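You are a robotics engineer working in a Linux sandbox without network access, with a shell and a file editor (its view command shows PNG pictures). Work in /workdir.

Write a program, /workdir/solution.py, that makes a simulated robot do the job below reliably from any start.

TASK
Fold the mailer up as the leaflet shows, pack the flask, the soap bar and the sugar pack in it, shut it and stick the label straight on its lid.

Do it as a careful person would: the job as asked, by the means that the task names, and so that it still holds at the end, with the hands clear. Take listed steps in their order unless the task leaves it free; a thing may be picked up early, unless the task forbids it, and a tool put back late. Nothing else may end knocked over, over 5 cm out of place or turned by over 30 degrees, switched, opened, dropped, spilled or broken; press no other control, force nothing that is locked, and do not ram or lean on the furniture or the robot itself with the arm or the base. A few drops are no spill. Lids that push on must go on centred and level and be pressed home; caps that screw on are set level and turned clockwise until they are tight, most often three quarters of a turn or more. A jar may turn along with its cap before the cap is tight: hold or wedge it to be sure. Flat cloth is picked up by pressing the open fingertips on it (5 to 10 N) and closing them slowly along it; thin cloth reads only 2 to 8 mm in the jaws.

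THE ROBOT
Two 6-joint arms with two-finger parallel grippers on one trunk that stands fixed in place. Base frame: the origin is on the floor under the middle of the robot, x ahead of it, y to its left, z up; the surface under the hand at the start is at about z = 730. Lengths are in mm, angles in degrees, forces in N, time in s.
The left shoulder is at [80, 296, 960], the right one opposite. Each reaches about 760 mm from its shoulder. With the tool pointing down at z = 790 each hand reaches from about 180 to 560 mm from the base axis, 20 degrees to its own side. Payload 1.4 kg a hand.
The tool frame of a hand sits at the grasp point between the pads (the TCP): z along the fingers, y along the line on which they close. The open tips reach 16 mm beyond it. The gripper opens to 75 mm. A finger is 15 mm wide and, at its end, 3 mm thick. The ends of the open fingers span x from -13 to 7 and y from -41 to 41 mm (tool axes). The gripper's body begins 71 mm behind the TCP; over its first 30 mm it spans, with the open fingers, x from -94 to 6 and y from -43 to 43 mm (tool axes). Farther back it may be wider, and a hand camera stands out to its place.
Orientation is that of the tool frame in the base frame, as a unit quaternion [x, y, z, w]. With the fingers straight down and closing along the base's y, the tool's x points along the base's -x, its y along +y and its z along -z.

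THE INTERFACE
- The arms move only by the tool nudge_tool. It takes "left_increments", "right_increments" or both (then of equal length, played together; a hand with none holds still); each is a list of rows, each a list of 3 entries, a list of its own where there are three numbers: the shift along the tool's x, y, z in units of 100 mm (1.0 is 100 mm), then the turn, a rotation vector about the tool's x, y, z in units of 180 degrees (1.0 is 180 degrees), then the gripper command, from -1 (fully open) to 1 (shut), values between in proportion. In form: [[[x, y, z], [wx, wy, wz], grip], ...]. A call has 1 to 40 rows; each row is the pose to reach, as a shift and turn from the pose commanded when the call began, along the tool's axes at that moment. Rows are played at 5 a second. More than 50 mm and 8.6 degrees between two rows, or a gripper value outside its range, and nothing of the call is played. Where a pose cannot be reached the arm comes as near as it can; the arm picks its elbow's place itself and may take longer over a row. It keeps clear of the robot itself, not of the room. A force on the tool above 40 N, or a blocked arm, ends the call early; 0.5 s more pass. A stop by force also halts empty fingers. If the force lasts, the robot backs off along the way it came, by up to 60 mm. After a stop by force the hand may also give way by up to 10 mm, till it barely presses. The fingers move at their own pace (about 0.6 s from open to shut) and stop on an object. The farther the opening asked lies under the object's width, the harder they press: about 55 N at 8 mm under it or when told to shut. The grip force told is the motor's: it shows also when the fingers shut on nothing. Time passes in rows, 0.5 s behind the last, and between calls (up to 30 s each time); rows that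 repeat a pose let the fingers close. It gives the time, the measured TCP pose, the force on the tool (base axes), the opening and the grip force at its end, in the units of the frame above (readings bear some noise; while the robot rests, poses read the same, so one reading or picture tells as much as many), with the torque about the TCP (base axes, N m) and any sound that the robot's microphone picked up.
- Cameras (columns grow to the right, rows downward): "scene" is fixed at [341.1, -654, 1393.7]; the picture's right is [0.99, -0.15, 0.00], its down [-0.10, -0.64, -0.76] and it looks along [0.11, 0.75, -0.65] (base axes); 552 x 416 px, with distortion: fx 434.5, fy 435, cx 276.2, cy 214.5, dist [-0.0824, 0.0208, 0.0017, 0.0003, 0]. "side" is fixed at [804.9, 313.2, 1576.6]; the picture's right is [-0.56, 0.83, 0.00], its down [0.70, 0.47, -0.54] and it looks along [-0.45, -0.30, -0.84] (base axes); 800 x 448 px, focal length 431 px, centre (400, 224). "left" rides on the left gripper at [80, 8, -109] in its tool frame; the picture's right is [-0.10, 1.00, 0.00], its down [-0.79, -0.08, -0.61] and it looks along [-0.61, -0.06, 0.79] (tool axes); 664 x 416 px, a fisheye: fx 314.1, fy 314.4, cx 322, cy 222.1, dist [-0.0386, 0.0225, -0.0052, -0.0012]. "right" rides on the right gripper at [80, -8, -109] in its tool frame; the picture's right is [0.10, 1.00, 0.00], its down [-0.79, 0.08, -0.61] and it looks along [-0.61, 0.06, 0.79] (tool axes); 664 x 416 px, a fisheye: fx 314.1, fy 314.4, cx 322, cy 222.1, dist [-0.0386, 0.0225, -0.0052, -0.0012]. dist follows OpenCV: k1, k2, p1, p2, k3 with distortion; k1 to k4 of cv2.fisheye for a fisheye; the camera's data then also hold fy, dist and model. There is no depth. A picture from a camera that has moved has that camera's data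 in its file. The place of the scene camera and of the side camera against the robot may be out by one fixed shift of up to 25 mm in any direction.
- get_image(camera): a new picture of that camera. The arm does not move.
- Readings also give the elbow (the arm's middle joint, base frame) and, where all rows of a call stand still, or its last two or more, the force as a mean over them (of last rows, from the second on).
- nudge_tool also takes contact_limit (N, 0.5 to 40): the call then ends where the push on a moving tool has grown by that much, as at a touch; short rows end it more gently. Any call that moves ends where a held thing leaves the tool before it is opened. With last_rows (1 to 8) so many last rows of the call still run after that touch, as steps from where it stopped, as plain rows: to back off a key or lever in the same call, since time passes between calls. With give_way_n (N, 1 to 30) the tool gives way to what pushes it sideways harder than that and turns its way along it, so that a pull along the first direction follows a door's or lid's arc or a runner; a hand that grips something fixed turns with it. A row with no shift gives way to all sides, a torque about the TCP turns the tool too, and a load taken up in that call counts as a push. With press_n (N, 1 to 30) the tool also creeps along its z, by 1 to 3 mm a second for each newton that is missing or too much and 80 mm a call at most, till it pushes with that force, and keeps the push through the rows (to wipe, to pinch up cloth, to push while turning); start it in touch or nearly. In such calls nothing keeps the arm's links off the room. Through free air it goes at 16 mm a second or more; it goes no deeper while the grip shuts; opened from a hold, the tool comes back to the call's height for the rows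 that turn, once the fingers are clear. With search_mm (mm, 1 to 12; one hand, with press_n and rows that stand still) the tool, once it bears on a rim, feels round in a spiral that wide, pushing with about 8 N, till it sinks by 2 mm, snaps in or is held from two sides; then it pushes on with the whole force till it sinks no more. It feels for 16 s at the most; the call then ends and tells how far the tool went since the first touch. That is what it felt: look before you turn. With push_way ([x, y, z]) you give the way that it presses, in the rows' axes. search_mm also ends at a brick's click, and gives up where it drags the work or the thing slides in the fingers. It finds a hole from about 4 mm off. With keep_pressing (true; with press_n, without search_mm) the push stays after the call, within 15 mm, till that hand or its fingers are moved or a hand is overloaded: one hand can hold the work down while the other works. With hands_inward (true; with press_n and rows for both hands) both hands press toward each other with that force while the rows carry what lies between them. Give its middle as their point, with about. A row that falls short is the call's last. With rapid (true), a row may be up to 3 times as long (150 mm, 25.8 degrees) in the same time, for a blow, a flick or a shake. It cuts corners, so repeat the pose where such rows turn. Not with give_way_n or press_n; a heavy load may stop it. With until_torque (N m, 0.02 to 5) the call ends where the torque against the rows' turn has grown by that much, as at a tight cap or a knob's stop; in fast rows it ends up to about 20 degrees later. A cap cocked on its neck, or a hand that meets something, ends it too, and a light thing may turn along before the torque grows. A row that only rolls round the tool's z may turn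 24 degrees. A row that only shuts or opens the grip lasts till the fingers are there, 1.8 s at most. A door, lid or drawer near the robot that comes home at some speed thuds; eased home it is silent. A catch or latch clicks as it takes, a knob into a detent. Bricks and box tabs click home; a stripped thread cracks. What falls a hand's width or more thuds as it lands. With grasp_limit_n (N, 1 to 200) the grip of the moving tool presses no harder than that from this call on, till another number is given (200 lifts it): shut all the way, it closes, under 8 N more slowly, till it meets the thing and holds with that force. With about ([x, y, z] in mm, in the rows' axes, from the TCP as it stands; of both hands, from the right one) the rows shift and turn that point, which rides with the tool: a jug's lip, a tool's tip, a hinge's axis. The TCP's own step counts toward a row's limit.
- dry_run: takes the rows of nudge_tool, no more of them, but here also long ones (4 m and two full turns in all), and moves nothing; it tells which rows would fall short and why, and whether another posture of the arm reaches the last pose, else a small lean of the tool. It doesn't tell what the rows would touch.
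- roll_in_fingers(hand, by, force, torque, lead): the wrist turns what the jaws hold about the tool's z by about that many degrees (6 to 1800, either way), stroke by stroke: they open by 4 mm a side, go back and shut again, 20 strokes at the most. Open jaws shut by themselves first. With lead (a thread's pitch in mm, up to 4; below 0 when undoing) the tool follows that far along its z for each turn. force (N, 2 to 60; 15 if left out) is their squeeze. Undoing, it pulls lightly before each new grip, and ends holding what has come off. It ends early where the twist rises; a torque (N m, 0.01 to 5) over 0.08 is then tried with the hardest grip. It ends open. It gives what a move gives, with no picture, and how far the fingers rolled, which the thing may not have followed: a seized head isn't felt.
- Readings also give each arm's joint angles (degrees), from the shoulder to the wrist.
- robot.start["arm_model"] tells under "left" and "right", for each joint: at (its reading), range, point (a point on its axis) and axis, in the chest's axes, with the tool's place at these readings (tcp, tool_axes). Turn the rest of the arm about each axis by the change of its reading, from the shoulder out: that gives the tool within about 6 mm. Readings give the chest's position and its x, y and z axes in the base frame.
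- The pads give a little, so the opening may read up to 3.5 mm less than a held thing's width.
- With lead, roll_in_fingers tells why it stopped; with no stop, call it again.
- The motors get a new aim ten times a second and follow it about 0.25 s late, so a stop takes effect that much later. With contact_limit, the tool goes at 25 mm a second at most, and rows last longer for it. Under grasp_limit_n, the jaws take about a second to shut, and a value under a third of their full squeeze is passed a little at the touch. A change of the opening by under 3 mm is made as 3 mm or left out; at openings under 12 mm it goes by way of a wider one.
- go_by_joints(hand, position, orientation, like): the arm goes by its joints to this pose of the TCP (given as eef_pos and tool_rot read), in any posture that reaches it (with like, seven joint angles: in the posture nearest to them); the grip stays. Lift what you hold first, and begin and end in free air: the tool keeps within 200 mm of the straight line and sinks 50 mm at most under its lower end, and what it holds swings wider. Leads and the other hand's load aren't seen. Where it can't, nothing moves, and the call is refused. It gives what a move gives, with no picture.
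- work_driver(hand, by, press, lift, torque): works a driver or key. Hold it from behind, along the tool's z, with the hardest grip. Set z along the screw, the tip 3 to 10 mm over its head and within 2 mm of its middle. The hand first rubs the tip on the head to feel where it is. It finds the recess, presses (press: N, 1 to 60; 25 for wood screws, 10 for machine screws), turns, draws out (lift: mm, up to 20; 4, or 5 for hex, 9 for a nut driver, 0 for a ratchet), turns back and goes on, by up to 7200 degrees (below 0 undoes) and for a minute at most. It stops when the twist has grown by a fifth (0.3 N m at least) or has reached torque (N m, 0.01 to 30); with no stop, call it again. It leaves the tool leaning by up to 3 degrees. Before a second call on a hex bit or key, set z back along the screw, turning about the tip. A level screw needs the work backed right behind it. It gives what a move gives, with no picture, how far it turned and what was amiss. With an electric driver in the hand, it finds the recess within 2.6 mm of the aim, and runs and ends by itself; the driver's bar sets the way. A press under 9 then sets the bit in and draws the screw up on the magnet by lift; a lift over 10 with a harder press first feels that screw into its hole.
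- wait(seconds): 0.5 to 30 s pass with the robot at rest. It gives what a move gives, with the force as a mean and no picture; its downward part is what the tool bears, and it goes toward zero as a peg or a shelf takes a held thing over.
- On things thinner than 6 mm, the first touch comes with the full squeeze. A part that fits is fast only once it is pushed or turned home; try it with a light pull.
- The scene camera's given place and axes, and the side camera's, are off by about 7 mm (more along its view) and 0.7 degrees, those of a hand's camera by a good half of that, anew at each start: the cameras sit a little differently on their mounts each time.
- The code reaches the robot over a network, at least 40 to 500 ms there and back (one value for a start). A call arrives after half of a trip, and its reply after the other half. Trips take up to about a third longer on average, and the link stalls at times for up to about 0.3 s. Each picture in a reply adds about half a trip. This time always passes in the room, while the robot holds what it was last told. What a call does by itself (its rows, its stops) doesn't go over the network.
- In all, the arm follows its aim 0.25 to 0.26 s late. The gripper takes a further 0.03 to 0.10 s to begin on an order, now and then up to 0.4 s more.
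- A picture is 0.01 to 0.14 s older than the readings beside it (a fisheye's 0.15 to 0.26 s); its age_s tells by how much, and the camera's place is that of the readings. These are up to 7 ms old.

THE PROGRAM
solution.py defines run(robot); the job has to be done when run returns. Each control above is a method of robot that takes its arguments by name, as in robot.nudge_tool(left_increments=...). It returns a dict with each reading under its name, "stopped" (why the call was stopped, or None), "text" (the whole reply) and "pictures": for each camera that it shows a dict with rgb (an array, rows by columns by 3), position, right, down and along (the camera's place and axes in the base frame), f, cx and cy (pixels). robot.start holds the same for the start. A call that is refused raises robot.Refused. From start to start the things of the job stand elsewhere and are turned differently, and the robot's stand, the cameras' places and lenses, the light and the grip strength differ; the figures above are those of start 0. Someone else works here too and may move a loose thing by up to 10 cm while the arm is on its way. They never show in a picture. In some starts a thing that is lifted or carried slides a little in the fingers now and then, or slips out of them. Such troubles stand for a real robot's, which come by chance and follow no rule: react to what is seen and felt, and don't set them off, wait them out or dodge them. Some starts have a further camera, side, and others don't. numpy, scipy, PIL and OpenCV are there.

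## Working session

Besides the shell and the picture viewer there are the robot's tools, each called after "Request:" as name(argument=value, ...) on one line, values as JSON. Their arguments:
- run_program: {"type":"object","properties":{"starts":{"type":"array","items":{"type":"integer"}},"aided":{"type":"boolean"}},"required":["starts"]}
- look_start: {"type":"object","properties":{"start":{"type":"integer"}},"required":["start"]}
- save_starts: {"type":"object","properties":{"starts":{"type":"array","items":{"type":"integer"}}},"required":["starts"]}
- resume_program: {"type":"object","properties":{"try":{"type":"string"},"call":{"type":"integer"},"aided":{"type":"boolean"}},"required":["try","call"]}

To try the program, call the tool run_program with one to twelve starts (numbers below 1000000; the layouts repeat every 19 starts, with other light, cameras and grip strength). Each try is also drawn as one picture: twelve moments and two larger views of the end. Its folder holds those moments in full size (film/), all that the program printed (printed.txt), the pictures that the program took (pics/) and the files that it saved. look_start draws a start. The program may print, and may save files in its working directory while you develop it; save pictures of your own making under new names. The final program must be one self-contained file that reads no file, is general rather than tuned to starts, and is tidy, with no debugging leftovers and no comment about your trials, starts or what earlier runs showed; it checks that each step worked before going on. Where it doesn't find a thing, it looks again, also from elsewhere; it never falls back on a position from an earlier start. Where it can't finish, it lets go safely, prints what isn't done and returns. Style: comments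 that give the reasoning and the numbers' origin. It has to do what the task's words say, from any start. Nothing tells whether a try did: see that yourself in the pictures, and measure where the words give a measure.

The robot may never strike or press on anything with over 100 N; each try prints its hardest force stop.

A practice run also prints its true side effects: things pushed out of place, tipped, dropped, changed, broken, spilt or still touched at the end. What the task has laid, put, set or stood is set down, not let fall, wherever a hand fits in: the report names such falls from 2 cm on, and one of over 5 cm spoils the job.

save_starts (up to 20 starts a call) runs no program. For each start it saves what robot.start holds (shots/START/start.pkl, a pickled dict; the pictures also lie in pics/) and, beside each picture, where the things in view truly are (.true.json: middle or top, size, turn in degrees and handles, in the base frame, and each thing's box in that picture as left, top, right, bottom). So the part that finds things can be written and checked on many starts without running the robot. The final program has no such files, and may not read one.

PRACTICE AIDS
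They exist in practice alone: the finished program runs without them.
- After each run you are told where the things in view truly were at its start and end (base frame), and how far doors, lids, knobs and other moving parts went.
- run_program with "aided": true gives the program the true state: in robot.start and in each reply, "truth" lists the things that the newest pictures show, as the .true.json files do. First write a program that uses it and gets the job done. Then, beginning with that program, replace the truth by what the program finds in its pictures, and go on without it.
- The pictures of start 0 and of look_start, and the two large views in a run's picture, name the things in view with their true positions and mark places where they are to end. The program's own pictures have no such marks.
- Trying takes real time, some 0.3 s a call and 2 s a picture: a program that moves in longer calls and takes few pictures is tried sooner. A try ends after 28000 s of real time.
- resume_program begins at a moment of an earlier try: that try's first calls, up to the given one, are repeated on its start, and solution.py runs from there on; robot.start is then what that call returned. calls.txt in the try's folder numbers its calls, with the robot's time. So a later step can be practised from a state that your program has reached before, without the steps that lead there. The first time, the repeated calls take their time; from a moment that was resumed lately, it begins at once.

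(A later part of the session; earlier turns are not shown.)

View /workdir/v/a.png

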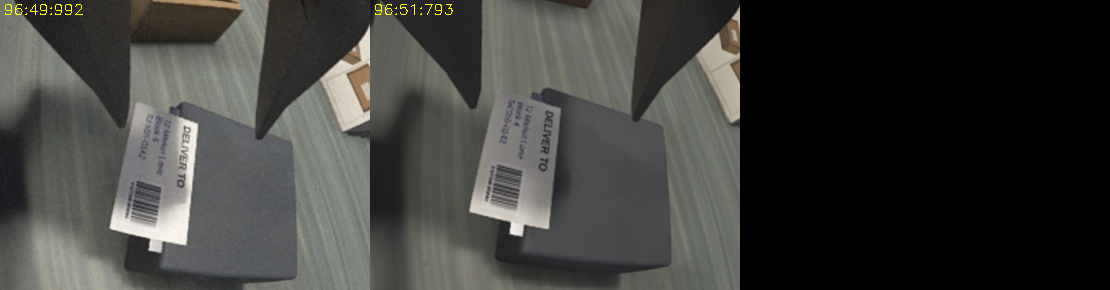

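```bash
cd /workdir; wc -l src/*.py; cat src/bot.py
```

```text
   122 src/arm.py
   102 src/base.py
   335 src/bot.py
    67 src/cam.py
    70 src/dev.py
   123 src/find.py
   611 src/fold.py
   333 src/job.py
   119 src/model.py
   387 src/pack.py
   118 src/shape.py
   250 src/track.py
  2637 total


# ---------------------------------------------------------------- moving

UP = np.array([0, 0, 1.0])
PRESS = -12.5 * UP      # N; with the card's friction of 0.35 it holds the blank against the creases' 3 N
LEVERS = (8, 8, 7, 5, 4, 2.5)       # about how far the hand moves (mm) for a degree of each joint


class Stopped(Failure):
    """The robot ended a move early."""


def other(hand):
    return HANDS[hand == 'left']


def span(a, b):
    """About how far the hand moves between two sets of joint angles."""
    return np.abs((b - a) * LEVERS).max()


def route(arm, start, end, free):
    """Stops in joint space with free legs between them: straight, or over the top, or else
    where two trees of random steps meet that grow from both ends."""
    def moved(q, shift, turn=(0, 0, 0)):
        return arm.solve(pose(shift) @ arm.true_pose(q, 0) @ twist([0, 0, 0, *turn]))

    over = [[moved(q, by * UP) for q in ends] for by in (40, 90, 150) for ends in ([start], [end], [start, end])]
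    for ways in [[]] + over:
        stops = [start, *ways, end]
        if all(arm.leeway(q) > 0 for q in ways) and all(map(free, stops, stops[1:])):
            return stops
    chance, trees = np.random.default_rng(0), ([[start]], [[end]])
    for k in range(1200):
        mine, theirs = trees[k % 2], trees[1 - k % 2]
        path = mine[chance.integers(len(mine))]
        q = moved(path[-1], chance.normal(25 * UP, 50), chance.normal(0, 12, 3))
        if arm.leeway(q) > 0 and free(path[-1], q):
            mine.append(path + [q])
            rest = min(theirs, key=lambda one: span(one[-1], q))
            if free(q, rest[-1]):
                return (mine[-1] + rest[::-1])[::-1 if k % 2 else 1]
    raise Failure(f'the {arm.hand} hand finds no free way')


class Bot:
    """Moves the hands along true poses, making up for the arms' errors, softness and friction."""
    to_beat = -np.inf       # while options are compared, a rating under this need not be worked out in full

    def __init__(self, robot):
        self.robot = robot
        self.arms = {hand: Arm(robot.start, hand) for hand in HANDS}
        self.tracker = Tracker(self.arms)
        self.things = {}            # name: Block
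        self.gains = {}             # each camera's white balance
        self.clicks = 0             # heard so far; each of the four tabs clicks home
        self.read(robot.start)

    def read(self, reply):
        self.reply = reply
        self.clicks += str(reply.get('heard')).count('click')
        for arm in self.arms.values():
            arm.take_reading(reply)

    def check(self, condition, trouble):
        if not condition:
            raise Failure(trouble)

    def anchor(self, hand):
        """Rows count from the robot's last command, which is not known at the start or after a stop.
        A move by the joints, to where the hand already is, sets it."""
        arm = self.arms[hand]
        T = arm.read_pose(arm.goal)
        with contextlib.suppress(self.robot.Refused):       # too close to the robot's body; it is made up for later
            self.robot.go_by_joints(hand=hand, position=T[:3, 3].tolist(), like=np.insert(arm.goal, 2, 0).tolist(),
                                    orientation=Rotation.from_matrix(T[:3, :3]).as_quat().tolist())
            arm.told, arm.push, arm.adrift = arm.goal, np.zeros(6), False
        self.read(self.robot.wait(seconds=0.5))

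    def picture(self, name, data=None):
        picture = Picture(name, data or self.robot.get_image(camera=name)['pictures'][name])
        if name in HANDS:
            picture.q, picture.way = self.arms[name].q, self.arms[name].way
        picture.T = self.tracker.camera(picture)[0]
        picture.colour = picture.rgb * self.gains.get(name, np.float32(1))
        picture.covered = np.zeros(picture.rgb.shape[:2], np.uint8)
        for arm in self.arms.values():
            draw_arm(picture.covered, picture, arm)
        return picture

    def glance(self, *names, moved=0, changed=None, spread=8, otherwise=None):
        """Take pictures and bring the mailer's state up to date. Returns how many edge points fit.
        Changed gives the angles at which creases should now stand, otherwise those at which a failure would leave them."""
        pictures = [self.picture(name) for name in names]
        self.tracker.loosen(moved, changed or {}, spread)
        return self.tracker.update(pictures, changed or (), otherwise)

    def look(self, *names, moved=2, **creases):
        """As glance; where the mailer is not as expected, all cameras search for it."""
        self.check(self.glance(*names, moved=moved, **creases) or self.glance('scene', *HANDS, moved=20, **creases),
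                   'the mailer cannot be made out')

    def send(self, hand, table, **options):
        """Play rows of commanded joint angles and opening, split where they pass the robot's 50 mm and 8.6 degrees."""
        arm = self.arms[hand]
        table = np.vstack([[*arm.told, arm.opening], table])
        poses = [arm.read_pose(row[:6]) for row in table]
        parts = [int(np.divide(gap(A, B), (45, 7.5)).max()) + 1 for A, B in zip(poses, poses[1:])]
        at = np.concatenate([i + np.arange(1, n + 1) / n for i, n in enumerate(parts)])
        table = np.array([np.interp([0, *at], np.arange(len(table)), column) for column in table.T]).T
        poses = [arm.read_pose(row[:6]) for row in table[:41]]
        steps = [untwist(inv(poses[0]) @ T) for T in poses]
        rows = [[(step[:3] / 100).tolist(), (step[3:] / 180).tolist(), 1 - row[6] / 37.5] for step, row in zip(steps, table)][1:]
        self.read(self.robot.nudge_tool(**{hand + '_increments': rows}, **options))
        stopped = self.reply['stopped'] or ''
        short = re.search(r'out of reach.*?row (\d+).*?short by ([\d.]+) mm', self.reply['text'])
        number = re.search(r'row (\d+)', stopped) or short
        done = int(number[1]) if number else len(rows)
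        arm.told, arm.opening = table[done, :6], float(table[done, 6])
        if stopped:
            idle = self.arms[other(hand)]
            kept = [*idle.told, idle.opening]
            for one in (arm, idle):
                one.told, one.adrift = one.q, True      # the robot now holds the poses that it has got to
            # Card that slides along the pads also counts as a thing that has left the tool.
            if len(arm.load) or 'left the tool' not in stopped:
                arm.goal, arm.push, idle.push = arm.q, np.zeros(6), np.zeros(6)
                raise Stopped(f'the {hand} hand was {stopped.split(";")[0]}')
            if idle.push.any():
                self.send(idle.hand, [kept])
            done -= 1
        elif short:
            # The robot has kept its command off its own body. That may cut a corner or weaken a push; more is a failure.
            share = min(float(short[2]) / (gap(*poses[done - 1:done + 1])[0] + 0.1), 1)
            arm.told, arm.adrift = arm.told + share * (table[done - 1, :6] - arm.told), True
            if float(short[2]) > 35 and not arm.push.any():
                arm.goal = arm.q
                raise Stopped(f'the {hand} hand would meet the robot itself')
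            # The rest of this row, and its repeats, would fall short as well.
            done = np.searchsorted(at, np.ceil(at[done - 1])) + 1
            while done + 1 < len(table) and np.allclose(table[done], table[done + 1]):
                done += 1
        if done + 1 < len(table):
            self.send(hand, table[done + 1:], **options)

    def follow(self, hand, joints, openings, push=None, point=TIP, hold=2, **options):
        """Run through these joint angles, each command ahead by the joint's friction lag. The joints are
        springs, so a push (N, at this point of the tool) is made by commanding them further still."""
        arm = self.arms[hand]
        commands, reached = [], arm.q
        for k, q in enumerate(joints):
            way = np.clip((q - reached) / 0.15, -1, 1)
            reached = np.where(np.abs(way) == 1, q, reached)
            share = min((k + 1) / min(len(joints), 4), 1)
            wanted = np.zeros(6) if push is None else arm.give(q, np.asarray(push, float), point)
            command = q + way * np.where(way > 0, arm.lag[1], arm.lag[0]) + (1 - share) * arm.push + share * wanted
            commands.append(np.clip(command, arm.range[:, 0] + 0.5, arm.range[:, 1] - 0.5))
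        arm.goal, arm.push = joints[-1], wanted
        table = np.c_[commands, np.clip(openings, 0, 75)]
        self.send(hand, np.vstack([table] + [table[-1:]] * hold), **options)

    def here(self, hand):
        return self.arms[hand].true_pose(self.arms[hand].goal, 0)

    def go(self, hand, *path, opening=None, speed=20, **options):
        """Lead the hand through these poses in straight lines; speed is in mm per row (5 rows a second).
        The opening is one value, set at once, or a list with a value for each pose."""
        arm = self.arms[hand]
        path = [self.here(hand), *path]
        opening = arm.opening if opening is None else opening
        stops = [opening] * len(path) if np.isscalar(opening) else [arm.opening, *opening]
        joints, openings = [], []
        for A, B, a, b in zip(path, path[1:], stops, stops[1:]):
            length, angle = gap(A, B)
            count = int(max(length / speed, abs(b - a) / speed, angle / min(5, speed / 2))) + 1
            if len(path) == 2 and (arm.push.any() or options.get('push') is not None):
                count = max(count, 4)
            for t in np.arange(1, count + 1) / count:
                joints.append(arm.solve(between(A, B, t)))
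                openings.append(a + t * (b - a))
        worst = min(joints, key=arm.leeway)
        if arm.leeway(worst) < -2:
            raise Failure(f'the {hand} hand cannot reach that far (joints {worst.round()})')
        self.follow(hand, joints, openings, **options)

    def creep(self, hand, T, back):
        """Come to a pose in two equal legs from `back` away; the first shows how far each joint trails here."""
        arm = self.arms[hand]
        self.go(hand, pose(back) @ T, hold=0)
        before = arm.goal
        self.go(hand, pose(np.divide(back, 2)) @ T, speed=6)
        for j in np.flatnonzero(np.abs(arm.goal - before) > 0.4):
            forward = arm.goal[j] > before[j]
            arm.lag[int(forward), j] = np.clip((arm.told[j] - arm.q[j]) * (1 if forward else -1), 0.2, 2)
        self.go(hand, T, speed=6)

    # ------------------------------------------------------------ keeping clear

    def posture(self, hand, T=None, opening=None, tip=None):
        """An arm's balls, as commanded and as they truly are: now, or with its hand at T and, if a tip
        is given, pressing down with it."""
        arm = self.arms[hand]
        if T is None:
            return balls(arm, arm.told, arm.opening), placed(arm, arm.goal, arm.opening)[1]
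        q = arm.solve(T, 1)
        read, true = placed(arm, q, opening, T)
        return read if tip is None else balls(arm, q + arm.give(q, PRESS, tip), opening), true

    def spare(self, body, beside=None, card=None, touching=False, but=()):
        """The room (mm) that an arm has beyond what it needs: from the robot's stand, the table, the things
        on it, the other arm (beside) and the card (a k-d tree). Touching lets the fingers off the last and the table."""
        read, true = body
        free = true[2 * len(ROUGH_FINGER):] if touching else true
        room = [np.maximum(read[:, 0] - PLATFORM[0], read[:, 2] - PLATFORM[1]) - read[:, 3], free[:, 2] - free[:, 3] - TABLE - 8]
        room += [thing.distance(true[:, :3]) - true[:, 3] - 8 for name, thing in self.things.items() if name not in but]
        if beside is not None:
            room += [distance(read, beside[0]) - GUARD, distance(true, beside[1]) - 15]
        if card is not None:
            room.append(card.query(free[:, :3], distance_upper_bound=120)[0] - free[:, 3] - (4 if touching else 12))
        return min(np.min(r) for r in room)

    def card(self, angles=None, M=None):
        return cKDTree(card_points(self.tracker.M if M is None else M, {**self.tracker.angles, **(angles or {})}))

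    def clearance(self, M):
        """How far the card would be from feeder and leaflet, with the mailer at this pose."""
        points = card_points(M, self.tracker.angles)
        return min([np.inf] + [thing.distance(points).min() for name, thing in self.things.items() if name not in ITEMS])

    def rate(self, hand, keys, beside=None, cards=None, but=()):
        """How well a hand fits these poses and openings: 1 with room to spare, below 0 not at all."""
        arm = self.arms[hand]
        worst = min(1, *[(arm.leeway(arm.solve(key[0], 0)) - 1.5) / 10 for key in keys])
        for key, card in zip(keys, cards or [None] * len(keys)):
            if worst > self.to_beat:
                worst = min(worst, self.spare(self.posture(hand, *key), beside, card, True, but) / 15)
        return worst

    def best(self, options, rating):
        """The first option that rates well, or else the best one; and its rating."""
        outer, best, highest = self.to_beat, options[0], -np.inf
        for option in options:
            self.to_beat = highest
            score = rating(*option)
            if score > highest:
                best, highest = option, score
            if highest > 0.7:
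                break
        self.to_beat = outer
        return best, highest

    def choose(self, options, rating, what, least=-0.3):
        option, score = self.best(options, rating)
        self.check(score > least, f'no hand can get at {what}')
        return option

    def travel(self, hand, T, opening=None, speed=30):
        """Go to T through free air, by the joints, round whatever is in the way."""
        arm = self.arms[hand]
        if arm.adrift:
            self.anchor(hand)
        opening = arm.opening if opening is None else opening
        start, end = arm.goal, arm.solve(T)
        if arm.leeway(end) < -2:
            raise Failure(f'the {hand} hand cannot reach that far (joints {end.round()})')
        beside, card, wide = self.posture(other(hand)), self.card(), max(opening, arm.opening)

        def spare(q):
            return self.spare(placed(arm, q, wide), beside, card)

        def steps(a, b, size):
            return np.linspace(a, b, int(span(a, b) / size) + 2)[1:]

        def free(a, b):
            # Where the hand starts or ends close to something, the way must lead straight off it.
            return all(spare(q) > min(0, *[room + 0.2 * span(q, at) for at, room in ends]) - 2 for q in steps(a, b, 15))

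        ends = [(q, spare(q)) for q in (start, end)]
        stops = route(arm, start, end, free)
        joints = np.vstack([steps(a, b, speed) for a, b in zip(stops, stops[1:])])
        self.follow(hand, list(joints), [opening] * len(joints))

    def approach(self, hand, place, opening=None):
        """Travel to the pose that place() gives and have a look; once more if the mailer has moved meanwhile."""
        for _ in range(3):
            T = place()
            self.travel(hand, T, opening)
            self.look(hand)
            if gap(T, place())[0] < 15:
                return
        raise Failure('the mailer does not keep still')

    def park(self, hand):
        T = pose([310, 380 if hand == 'left' else -380, 970], DOWN)
        if gap(T, self.arms[hand].true_pose())[0] > 30:
            self.travel(hand, T)

    # ------------------------------------------------------------ getting one's bearings

    # Poses of the left hand (the right one's mirror them) from which it looks at the blank: x, y from the blank,
    # height, and bearing, pitch and lean. They work each joint through the range in which it is used later.
    VIEWS = ((330, 60, 210, 180, 0, 0), (450, 220, 150, 90, 25, 0), (330, 130, 140, 180, 10, 40), (340, 60, 130, 100, 25, 30),
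             (400, 40, 130, 220, -10, 0), (330, 90, 130, 180, 20, -20), (420, 200, 140, 80, 0, -20))

    def find_mailer(self):
        """Find the blank, and measure each arm's errors on it."""
        for hand in HANDS:
            self.park(hand)
        score, M = max((find_blank(self.picture(name)) for name in ('scene', *HANDS)), key=lambda found: found[0])
        if score < 0.3:
            raise Failure('the flat mailer is not to be seen')
        self.tracker.put(M)
        self.first_look('scene')
        for hand, s in zip(HANDS, (1, -1)):
            good = 0
            for x, y, z, bearing, pitch, lean in self.VIEWS:
                T = pose([x, s * (y + np.clip(s * self.tracker.M[1, 3], 0, 120)), TABLE + z], upright(s * bearing, pitch, s * lean))
                if self.rate(hand, [(T, 75)]) > 0:
                    self.travel(hand, T, 75)
                    good += bool(self.glance(hand) if good > 2 else self.first_look(hand))
            if good < 3:
                raise Failure(f'the {hand} camera does not make out the mailer')
            self.park(hand)

    def first_look(self, name):
        """A look from a camera whose place is so uncertain that the blank has to be searched for."""
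        picture = self.picture(name)
        score, M = find_blank(picture)
        off = gap(M, self.tracker.M) if score else (np.inf, 0)
        if off[0] < 120 and off[1] < 15:
            picture.T = self.tracker.M @ inv(M) @ picture.T
            self.gains[name] = white_balance(picture, card_points(self.tracker.M, {}))
            picture.colour = picture.rgb * self.gains[name]
        return self.tracker.observe(picture)
```

```bash
cd /workdir; cat src/job.py; cat src/arm.py
```

```text
# ---------------------------------------------------------------- the job

def descend(cost, starts):
    """Go downhill on a grid from the best of the starts; returns the cost and the point that is reached.
    cost(point, limit) need not count beyond the limit."""
    best, least, tried = None, np.inf, set()

    def improves(point):
        nonlocal best, least
        value = least if point in tried else cost(point, least)
        tried.add(point)
        if value >= least:
            return False
        best, least = point, value
        return True

    for start in starts:
        improves(start)
    ways = sorted(np.array(list(np.ndindex(3, 3, 3))) - 1, key=np.linalg.norm)
    for size in (4, 2, 1):
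        # Steps along one axis come first; slanting ones only where much is still amiss.
        while any(improves(tuple(best + size * way)) for way in ways if np.abs(way).sum() == 1 or least > 0.7):
            pass
    return least, best


class Job(Packer):
    """The stages of the job. Each first brings the mailer to a site, then does what is still to do, and checks it."""

    def lacks(self, crease, least):
        return self.tracker.angles[crease] < least

    def require(self, crease, least):
        self.check(not self.lacks(crease, least), f'the {crease} panel stands at {self.tracker.angles[crease]:.0f} degrees, not {least} or more')

    def find_things(self):
        self.survey(list(LOOKS))
        self.aside = max(self.aside, *[abs(self.things[name].T[1, 3]) + 70 for name in ITEMS])
        self.find_leaflet()
        self.locate('label')

    def raise_panel(self, site, name, least, peak):
        if self.lacks(name, least):
            self.shift(site)
            self.fold_flat(name, least, peak)

    def raise_first_ear(self):
        """Till an ear stands there is no hold to move the blank by, so the one comes first that lies better."""
        def ease(name):
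            return self.best(self.prise_options(name), lambda *option: self.rate_prise(name, 178, card, *option))[1]

        self.clear_way([self.tracker.M])
        card = self.card()
        self.fold_flat(max([side + ' back ear' for side in HANDS], key=ease), 90, 178)

    def straighten_front(self, site):
        self.shift(site)
        self.set_front()
        self.require('front', 76)

    def crease_end(self, site, side):
        self.shift(site)
        holder = self.hold_front([other(side)], [72], pitches=[34])       # more upright, it is in the other hand's way
        for _ in range(2):
            if self.lacks(side + ' front ear', 85):
                self.fold_front_ear(side)
        self.require(side + ' front ear', 80)
        if self.lacks(side + ' outer', 15):
            self.raise_side(side)
        self.require(side + ' outer', 15)
        for _ in range(2):
            if self.lacks(side + ' top', 30):
                self.break_top(side)
        self.require(side + ' top', 30)
        self.let_go(holder)

    def fold_body(self, site):
        """Raise the back wall, which does not stand by itself, and roll the left side over the ears."""
        if self.lacks('left outer', 75):
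            self.clear_way([site])
            # While the lid lies flat, the leaflet may keep the blank short of its site.
            self.shift(max((pose([-back, 0, 0]) @ site for back in range(0, 100, 5)), key=lambda M: min(self.clearance(M), 8)))
            self.park('left')
            self.raise_back('left', site)
            self.require('back', 78)
        if self.clicks < 2:
            self.hold_back_ear('right')
            self.close_side('left', 2)
            self.let_go('right', 30, 40, 50)
            self.look('right', moved=4, changed={'right outer': 18, 'right inner': 25}, spread=5)

    def fold_right_side(self, site):
        if self.clicks < 4:
            self.shift(site)
            self.hold_side('left')
            self.close_side('right', 4)
            self.let_go('left', 30)
        for hand in HANDS:
            self.park(hand)
        self.look('scene', moved=3, changed={'lid': 0}, spread=2)

    def load(self, site, name):
        if name in self.things:
            self.shift(site)
            self.pack(name)

    def fold_flaps(self, site):
        self.shift(site)
        if self.lacks('tuck', 55) or self.lacks('right wing', 88):
            self.hold_lid('left')
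            if self.lacks('tuck', 35):
                self.turn_tuck('right')
            if self.lacks('tuck', 55):
                self.fold_tuck('right')
            if self.lacks('right wing', 88):
                self.fold_wing('right')
            self.let_go('left', 35, 85)
        self.require('tuck', 55)
        self.require('right wing', 88)

    def fold_left_wing(self, site):
        if self.lacks('left wing', 88):
            self.shift(site)
            self.hold_front(['right'], [45, 60])
            self.go('right', self.here('right'), push=-6 * UP)
            self.fold_wing('left')
            self.let_go('right')
        self.require('left wing', 88)

    def close(self, site):
        if self.lacks('lid', 30):
            self.shift(site)
            self.park('right')
            self.shut('left', self.NIP + self.SHUT)
        elif self.lacks('lid', 85):
            self.back_up('right')
            self.shut('left', self.SHUT_ANEW)
        self.require('lid', 85)
        self.tracker.fix(self.tracker.loose)
        self.choose_label_grip()        # the shut box cannot be shifted, so its site has to suit the label too

    def put_label_on(self):
        if not self.held:
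            self.take_label()
        _, hand, grip = self.held
        self.lay_label(hand, grip)
        self.find_label(hand)

    def stick_label(self):
        hand = nearer(self.tracker.M)
        self.press_label(self.find_label(hand))
        askew = wrap(2 * yaw(inv(self.find_label(hand)) @ self.tracker.M)) / 2      # its two ends look much alike
        self.check(abs(askew) < 10, f'the label lies {askew:.0f} degrees askew')

    # ------------------------------------------------------------ choosing the site

    def best_site(self, stage, *args):
        """The mailer's pose at which a stage has room, found by rehearsing it. Moving it or an item costs a little too."""
        def site(step):
            return pose(M[:3, 3] + [10 * step[0], 10 * step[1], 0], rot('z', yaw(M) + 3 * step[2]))

        def cost(step, limit):
            area = self.work_area([site(step)])
            items = sum(np.clip(1 - self.things[name].distance(area).min() / 35, 0, 0.3) for name in ITEMS if name in self.things)
            rehearsal = Rehearsal(self, limit)
            rehearsal.want = 0.4 * items + 0.1 * any(step) + 0.012 * np.linalg.norm(step) + (site(step)[1, 3] / 250) ** 4
            with contextlib.suppress(Outdone):
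                getattr(rehearsal, stage)(site(step), *args)
            return rehearsal.want

        def seeds(turn, *places):
            return [tuple(np.rint([(x - M[0, 3]) / 10, (y - M[1, 3]) / 10, wrap(turn - yaw(M)) / 3]).astype(int))
                    for x in (360, 330, 300) for y in places or (0, M[1, 3], 90, -90)]

        # The arms work best square to the mailer, with its middle about 360 mm ahead. On a crowded table the search begins anew.
        M, found = self.tracker.M, []
        for starts in (seeds(-90) + [(0, 0, 0)], seeds(-90, 180, -180), seeds(-90), seeds(-62), seeds(-118)):
            found.append(descend(cost, starts))
            if min(found)[0] < min(0.8 * len(found), 2):
                break
        return site(min(found)[1])

    # ------------------------------------------------------------ from stage to stage

    def withdraw(self):
        """Set down a carried item, let go of the card and take both hands away."""
        for hand, arm in self.arms.items():
            if arm.adrift:
                self.anchor(hand)
            if len(arm.load):
                self.put_back()
            if self.spare(self.posture(hand), card=self.card()) < 0:
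                with contextlib.suppress(Failure):
                    self.let_go(hand, min(arm.width + 28, 75), 80)
        for hand in HANDS:
            self.park(hand)

    def review(self):
        """After a mishap, look at the mailer from both sides. Till a side is locked, the back wall sinks when it is let go."""
        sunk = {'back': 38, **side_angles('left', SPRUNG)} if self.clicks < 2 and not self.lacks('back', 45) else None
        for hand, otherwise in zip(HANDS, (sunk, None)):
            doubtful = {name: angle for name, angle in self.tracker.loose.items() if name != 'front' or angle < 76}
            self.peer(hand, self.tracker.M[:3, 3], 300, (30, 45))
            self.look(hand, 'scene', moved=15, changed=doubtful, spread=5, otherwise=otherwise)

    def perform(self, stage, *args):
        if stage in AT_A_SITE:
            args = self.best_site(stage, *args), *args
        getattr(self, stage)(*args)

    def attempt(self, what, stage, *args):
        """Do a stage; after a failure get clear, look again and take it up anew. Tells whether it is done."""
        for again in range(4):
            self.margin = Job.margin + 10 * again
            try:
                if again:
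                    self.withdraw()
                    if self.things:
                        self.review()
                self.perform(stage, *args)
                return True
            except (Failure, self.robot.Refused) as trouble:
                print(f'Trouble with {what}: {trouble}')
        return False


class Outdone(Exception):
    """A better site is known than the one that is being rehearsed."""


class Rehearsal(Job):
    """Goes through a stage on the model alone, and adds up how short of room its steps are."""

    def __init__(self, job, limit):
        self.arms, self.tracker, self.clicks = copy.deepcopy((job.arms, job.tracker, job.clicks))
        self.things = {name: thing for name, thing in job.things.items() if name not in ITEMS}
        self.hands = {name: nearer(thing.T) for name, thing in job.things.items()}
        self.want, self.limit = 0, limit

    def note(self, score):
        self.want += max(0.55 - score, 0) ** 2 + 6 * max(-0.1 - score, 0)
        if self.want > self.limit:
            raise Outdone

    def choose(self, options, rating, what, least=None):
        option, score = self.best(options, rating)
        self.note(score)
        return option

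    def go(self, hand, *path, opening=None, push=None, point=TIP, **_):
        arm = self.arms[hand]
        arm.goal = arm.q = arm.solve(path[-1], 1)
        arm.told = arm.goal if push is None else arm.goal + arm.give(arm.goal, push, point)
        if opening is not None:
            arm.opening = arm.width = np.ravel(opening)[-1]
        self.note(0.45 + min(self.spare(self.posture(hand), touching=True) / 15, arm.leeway(arm.goal) / 10))

    def travel(self, hand, T, opening=None):
        self.go(hand, T, opening=opening)

    def creep(self, hand, T, back):
        self.go(hand, T)

    def look(self, *names, changed=None, **_):
        self.tracker.loosen(0, changed or {})

    def check(self, condition, trouble):
        pass

    def dwell(self):
        pass

    def clear_way(self, sites):
        pass

    def sweep(self, site):
        return [site]

    def shift(self, site):
        self.note(self.clearance(site) / 6 - 0.8)
        super().shift(site)
        self.tracker.put(site)

    def press_tabs(self, side, forces, clicks):
        self.go(side, self.here(side), push=-0.85 * max(forces) * UP)

    def draw_down(self, side, Y):
        pass

    def press_home(self, side, X, clicks):
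        super().press_home(side, X, clicks)
        self.clicks = clicks

    def fold_flat(self, name, least, peak):
        for rest in (0, least - 12):
            self.look(changed={name: rest})
            self.prise(name, peak)

    def load(self, site, name):
        self.shift(site)
        self.choose(self.GRIPS, lambda *grip: self.rate_berth(self.hands[name], name, *grip), name)


STAGES = (('finding the mailer', 'find_mailer'),
          ('finding the goods and the label', 'find_things'),
          ('creasing a back ear', 'raise_first_ear'),
          *[(f'creasing the {side} back ear', 'raise_panel', side + ' back ear', 90, 178) for side in HANDS],
          *[(f'creasing the {side} inner wall', 'raise_panel', side + ' inner', 60, 118) for side in HANDS],
          ('raising the front wall', 'raise_panel', 'front', 70, 150),
          ('setting the front wall upright', 'straighten_front'),
          *[(f'creasing the {side} end', 'crease_end', side) for side in HANDS],
          ('raising the back wall and rolling the left side', 'fold_body'),
          ('rolling the right side', 'fold_right_side'),
          *[(f'packing the {name}', 'load', name) for name in ITEMS],
          ('folding the tuck flap and the right wing', 'fold_flaps'),
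          ('folding the left wing', 'fold_left_wing'),
          ('shutting the lid', 'close'),
          ('laying the label on the lid', 'put_label_on'),
          ('pressing the label down', 'stick_label'))
AT_A_SITE = ('raise_panel', 'straighten_front', 'crease_end', 'fold_body', 'fold_right_side', 'load', 'fold_flaps', 'fold_left_wing', 'close')


def run(robot):
    job, stages = Job(robot), list(STAGES)
    while stages and job.attempt(*stages[0]):
        del stages[0]
    try:
        job.withdraw()
    except (Failure, robot.Refused) as trouble:
        print(f'The hands may not be clear: {trouble}')
    print('Not done: ' + '; '.join(what for what, *_ in stages) if stages else 'Done.')


# ---------------------------------------------------------------- the arms

# What lies between a motor reading and the true pose of hand and camera: name, number of values,
# their spread. The task gives "some millimetres and mostly 2 to 6 degrees" for their sum.
ARM_ERRORS = (('zero', 6, (1.5, 1.5, 1.5, 3, 3, 3)),     # joint zeros, degrees
              ('gain', 6, 0.7),                          # degrees per radian of travel
              ('sag', 6, (0.01, 0.05, 0.1, 0.6, 0.6, 0.01)),   # degrees per N m of gravity
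              ('play', 6, 0.07),                         # degrees behind the motor, beyond 0.1
              ('foot', 6, (6, 6, 4, 0.8, 0.8, 0.01)),    # the arm's mount on the trunk
              ('links', 4, 1.2),                         # mm
              ('mount', 6, (3, 3, 4, 0.4, 0.4, 0.4)))    # the camera on the hand
STIFFNESS = np.array([80, 80, 80, 10, 10, 10])            # N m per radian, from force against lag
STRAIGHT = np.array([0, 0, 90, 0, 90, 0.0])               # upper arm upright, the rest pointing ahead
ARM_SPREAD = np.concatenate([np.broadcast_to(s, n) for _, n, s in ARM_ERRORS])
ARM_SPLIT = np.cumsum([n for _, n, _ in ARM_ERRORS])[:-1]


class Arm:
    """Kinematics of one arm, and what it was last told and last read."""
    USED = [0, 1, 3, 4, 5, 6]       # the model's third joint is a dummy

    def __init__(self, start, hand):
        self.hand = hand
        model = start['arm_model'][hand]
        chest = np.array(start['chest position'], float)
        self.at = np.array(model['at'])[self.USED]
        self.range = np.array(model['range'])[self.USED]
        self.point = np.array(model['point'])[self.USED] + chest
        self.axis = unit(np.array(model['axis'])[self.USED])
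        self.home = pose(model['tcp'] + chest, Rotation.from_matrix(np.array(model['tool_axes']).T).as_matrix())
        self.lens = inv(self.home) @ Picture(hand, start['pictures'][hand]).given
        self.errors = np.zeros(len(ARM_SPREAD))
        self.q = self.at.copy()             # motor readings
        self.told = self.at.copy()          # the command, as joint angles
        self.adrift = True                  # the command is only roughly known
        self.goal = self.at.copy()          # where the last move was meant to end
        self.way = np.zeros(6)              # which way each joint last ran
        # How far each joint stays behind its command, running backwards and forwards (degrees).
        self.lag = np.array([[0.45, 1.55, 1.05, 0.75, 0.78, 0.7], [0.45, 1.25, 0.75, 0.75, 0.78, 0.7]])
        self.opening = self.width = 75.0
        self.squeeze = 0.0
        self.push = np.zeros(6)             # the part of the command that only makes force
        self.load = np.zeros((0, 3))        # points of what the hand carries, in the tool frame
        self.straight = self.chain(STRAIGHT)

    def chain(self, q):
        T = np.eye(4)
        points, axes = np.empty((6, 3)), np.empty((6, 3))
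        for j in range(6):
            points[j] = T[:3, :3] @ self.point[j] + T[:3, 3]
            axes[j] = T[:3, :3] @ self.axis[j]
            T = T @ turn_about(self.point[j], self.axis[j], q[j] - self.at[j])
        return T @ self.home, points, axes

    def read_pose(self, q):
        """The pose that the robot itself reckons for these joint angles."""
        return self.chain(q)[0]

    def true_pose(self, q=None, way=None, errors=None):
        q = self.q if q is None else q
        way = self.way if way is None else way
        zero, gain, sag, play, foot, links, _ = np.split(self.errors if errors is None else errors, ARM_SPLIT)
        T, p, a = self.chain(q)
        # Rough link weights (N) are enough: they only shape the sag, whose size is fitted.
        weights = np.array([0, 12, 10, 4.5, 4, 7.5])
        centres = np.array([p[0], (p[1] + p[2]) / 2, (p[2] + p[3]) / 2, p[4], p[5], apply(T, [-38, 0, -100])])
        arms = (np.cumsum((weights[:, None] * centres)[::-1], 0)[::-1] - np.cumsum(weights[::-1])[::-1, None] * p) / 1000
        torque = arms[:, 0] * a[:, 1] - arms[:, 1] * a[:, 0]
        T, p, a = self.chain(q + zero + gain * np.radians(q - self.at) + sag * torque - (0.1 + play) * way)
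        T[:3, 3] += links[:3] @ unit(p[2:5] - p[1:4]) + links[3] * a[1]
        return pose(p[0]) @ twist(foot) @ pose(-p[0]) @ T

    def camera(self, q=None, way=None, errors=None):
        errors = self.errors if errors is None else errors
        return self.true_pose(q, way, errors) @ self.lens @ twist(errors[-6:])

    def give(self, q, force, point):
        """How far the command has to lie beyond q (degrees) for this point of the tool to exert this force."""
        T, p, a = self.chain(q)
        return np.degrees(np.cross(a, apply(T, point) - p) @ force / 1000 / STIFFNESS)

    def inverse(self, T):
        """Joint angles of the faultless arm for pose T, in closed form: a turning base, three
        parallel joints, and two wrist joints whose axes cross."""
        T0, p, a = self.straight
        wrist = np.array([p[4, 0], p[4, 1], p[5, 2]])
        w = apply(T, apply(inv(T0), wrist)) - p[0]
        bearing = np.degrees(np.arctan2(w[1], w[0]))
        R = rot('z', -bearing) @ T[:3, :3] @ T0[:3, :3].T
        dip, swing = np.arctan2(-R[2, 0], R[0, 0]), np.arcsin(np.clip(R[1, 0], -1, 1))
        roll = np.arctan2(-R[1, 2], R[1, 1])
        # In the arm's plane, as complex numbers: forwards is real, upwards imaginary.
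        upper, fore, last = [complex(d[0], d[2]) for d in (p[2] - p[1], p[3] - p[2], wrist - p[3])]
        to = complex(np.hypot(w[0], w[1]) - (p[1, 0] - p[0, 0]), w[2] - (p[1, 2] - p[0, 2])) - last * np.exp(-1j * dip)
        cosine = (abs(to) ** 2 - abs(upper) ** 2 - abs(fore) ** 2) / (2 * abs(upper * fore))
        bend = np.arccos(np.clip(cosine, -1, 1)) - np.clip(3 * (cosine - 1), 0, 1)      # out of reach: the elbow bends back
        elbow = bend - np.angle(upper / fore)
        shoulder = np.angle((upper + fore * np.exp(-1j * elbow)) / to)
        q = np.degrees([np.radians(bearing) * a[0, 2], shoulder, elbow, dip - shoulder - elbow, swing * a[4, 2], roll * a[5, 0]])
        return wrap(q) + STRAIGHT

    def solve(self, T, rounds=3):
        """Motor angles that truly give pose T; they may lie beyond the joints' ranges."""
        wanted = self.inverse(T)
        q = wanted - self.errors[:6]
        for _ in range(max(rounds, int(q[2] < 50)) if self.leeway(q) > -10 else 0):      # a stretched elbow magnifies small errors
            q = q + wrap(wanted - self.inverse(self.true_pose(q, 0)))
        return q

    def leeway(self, q):
        """Degrees to the nearest joint limit, less the friction lead; the elbow is straight at 14."""
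        return min((q - self.range[:, 0]).min() - 2, (self.range[:, 1] - q).min() - 2, q[2] - 24)

    def take_reading(self, reply):
        q = np.array(reply[self.hand + '_joint angles'], float)[self.USED]
        self.way = np.clip(self.way + (q - self.q) / 0.15, -1, 1)
        self.q = q
        self.width = reply[self.hand + '_grip_width']
        self.squeeze = reply[self.hand + '_grip_force']
        self.force = np.array(reply[self.hand + '_force'], float)
```

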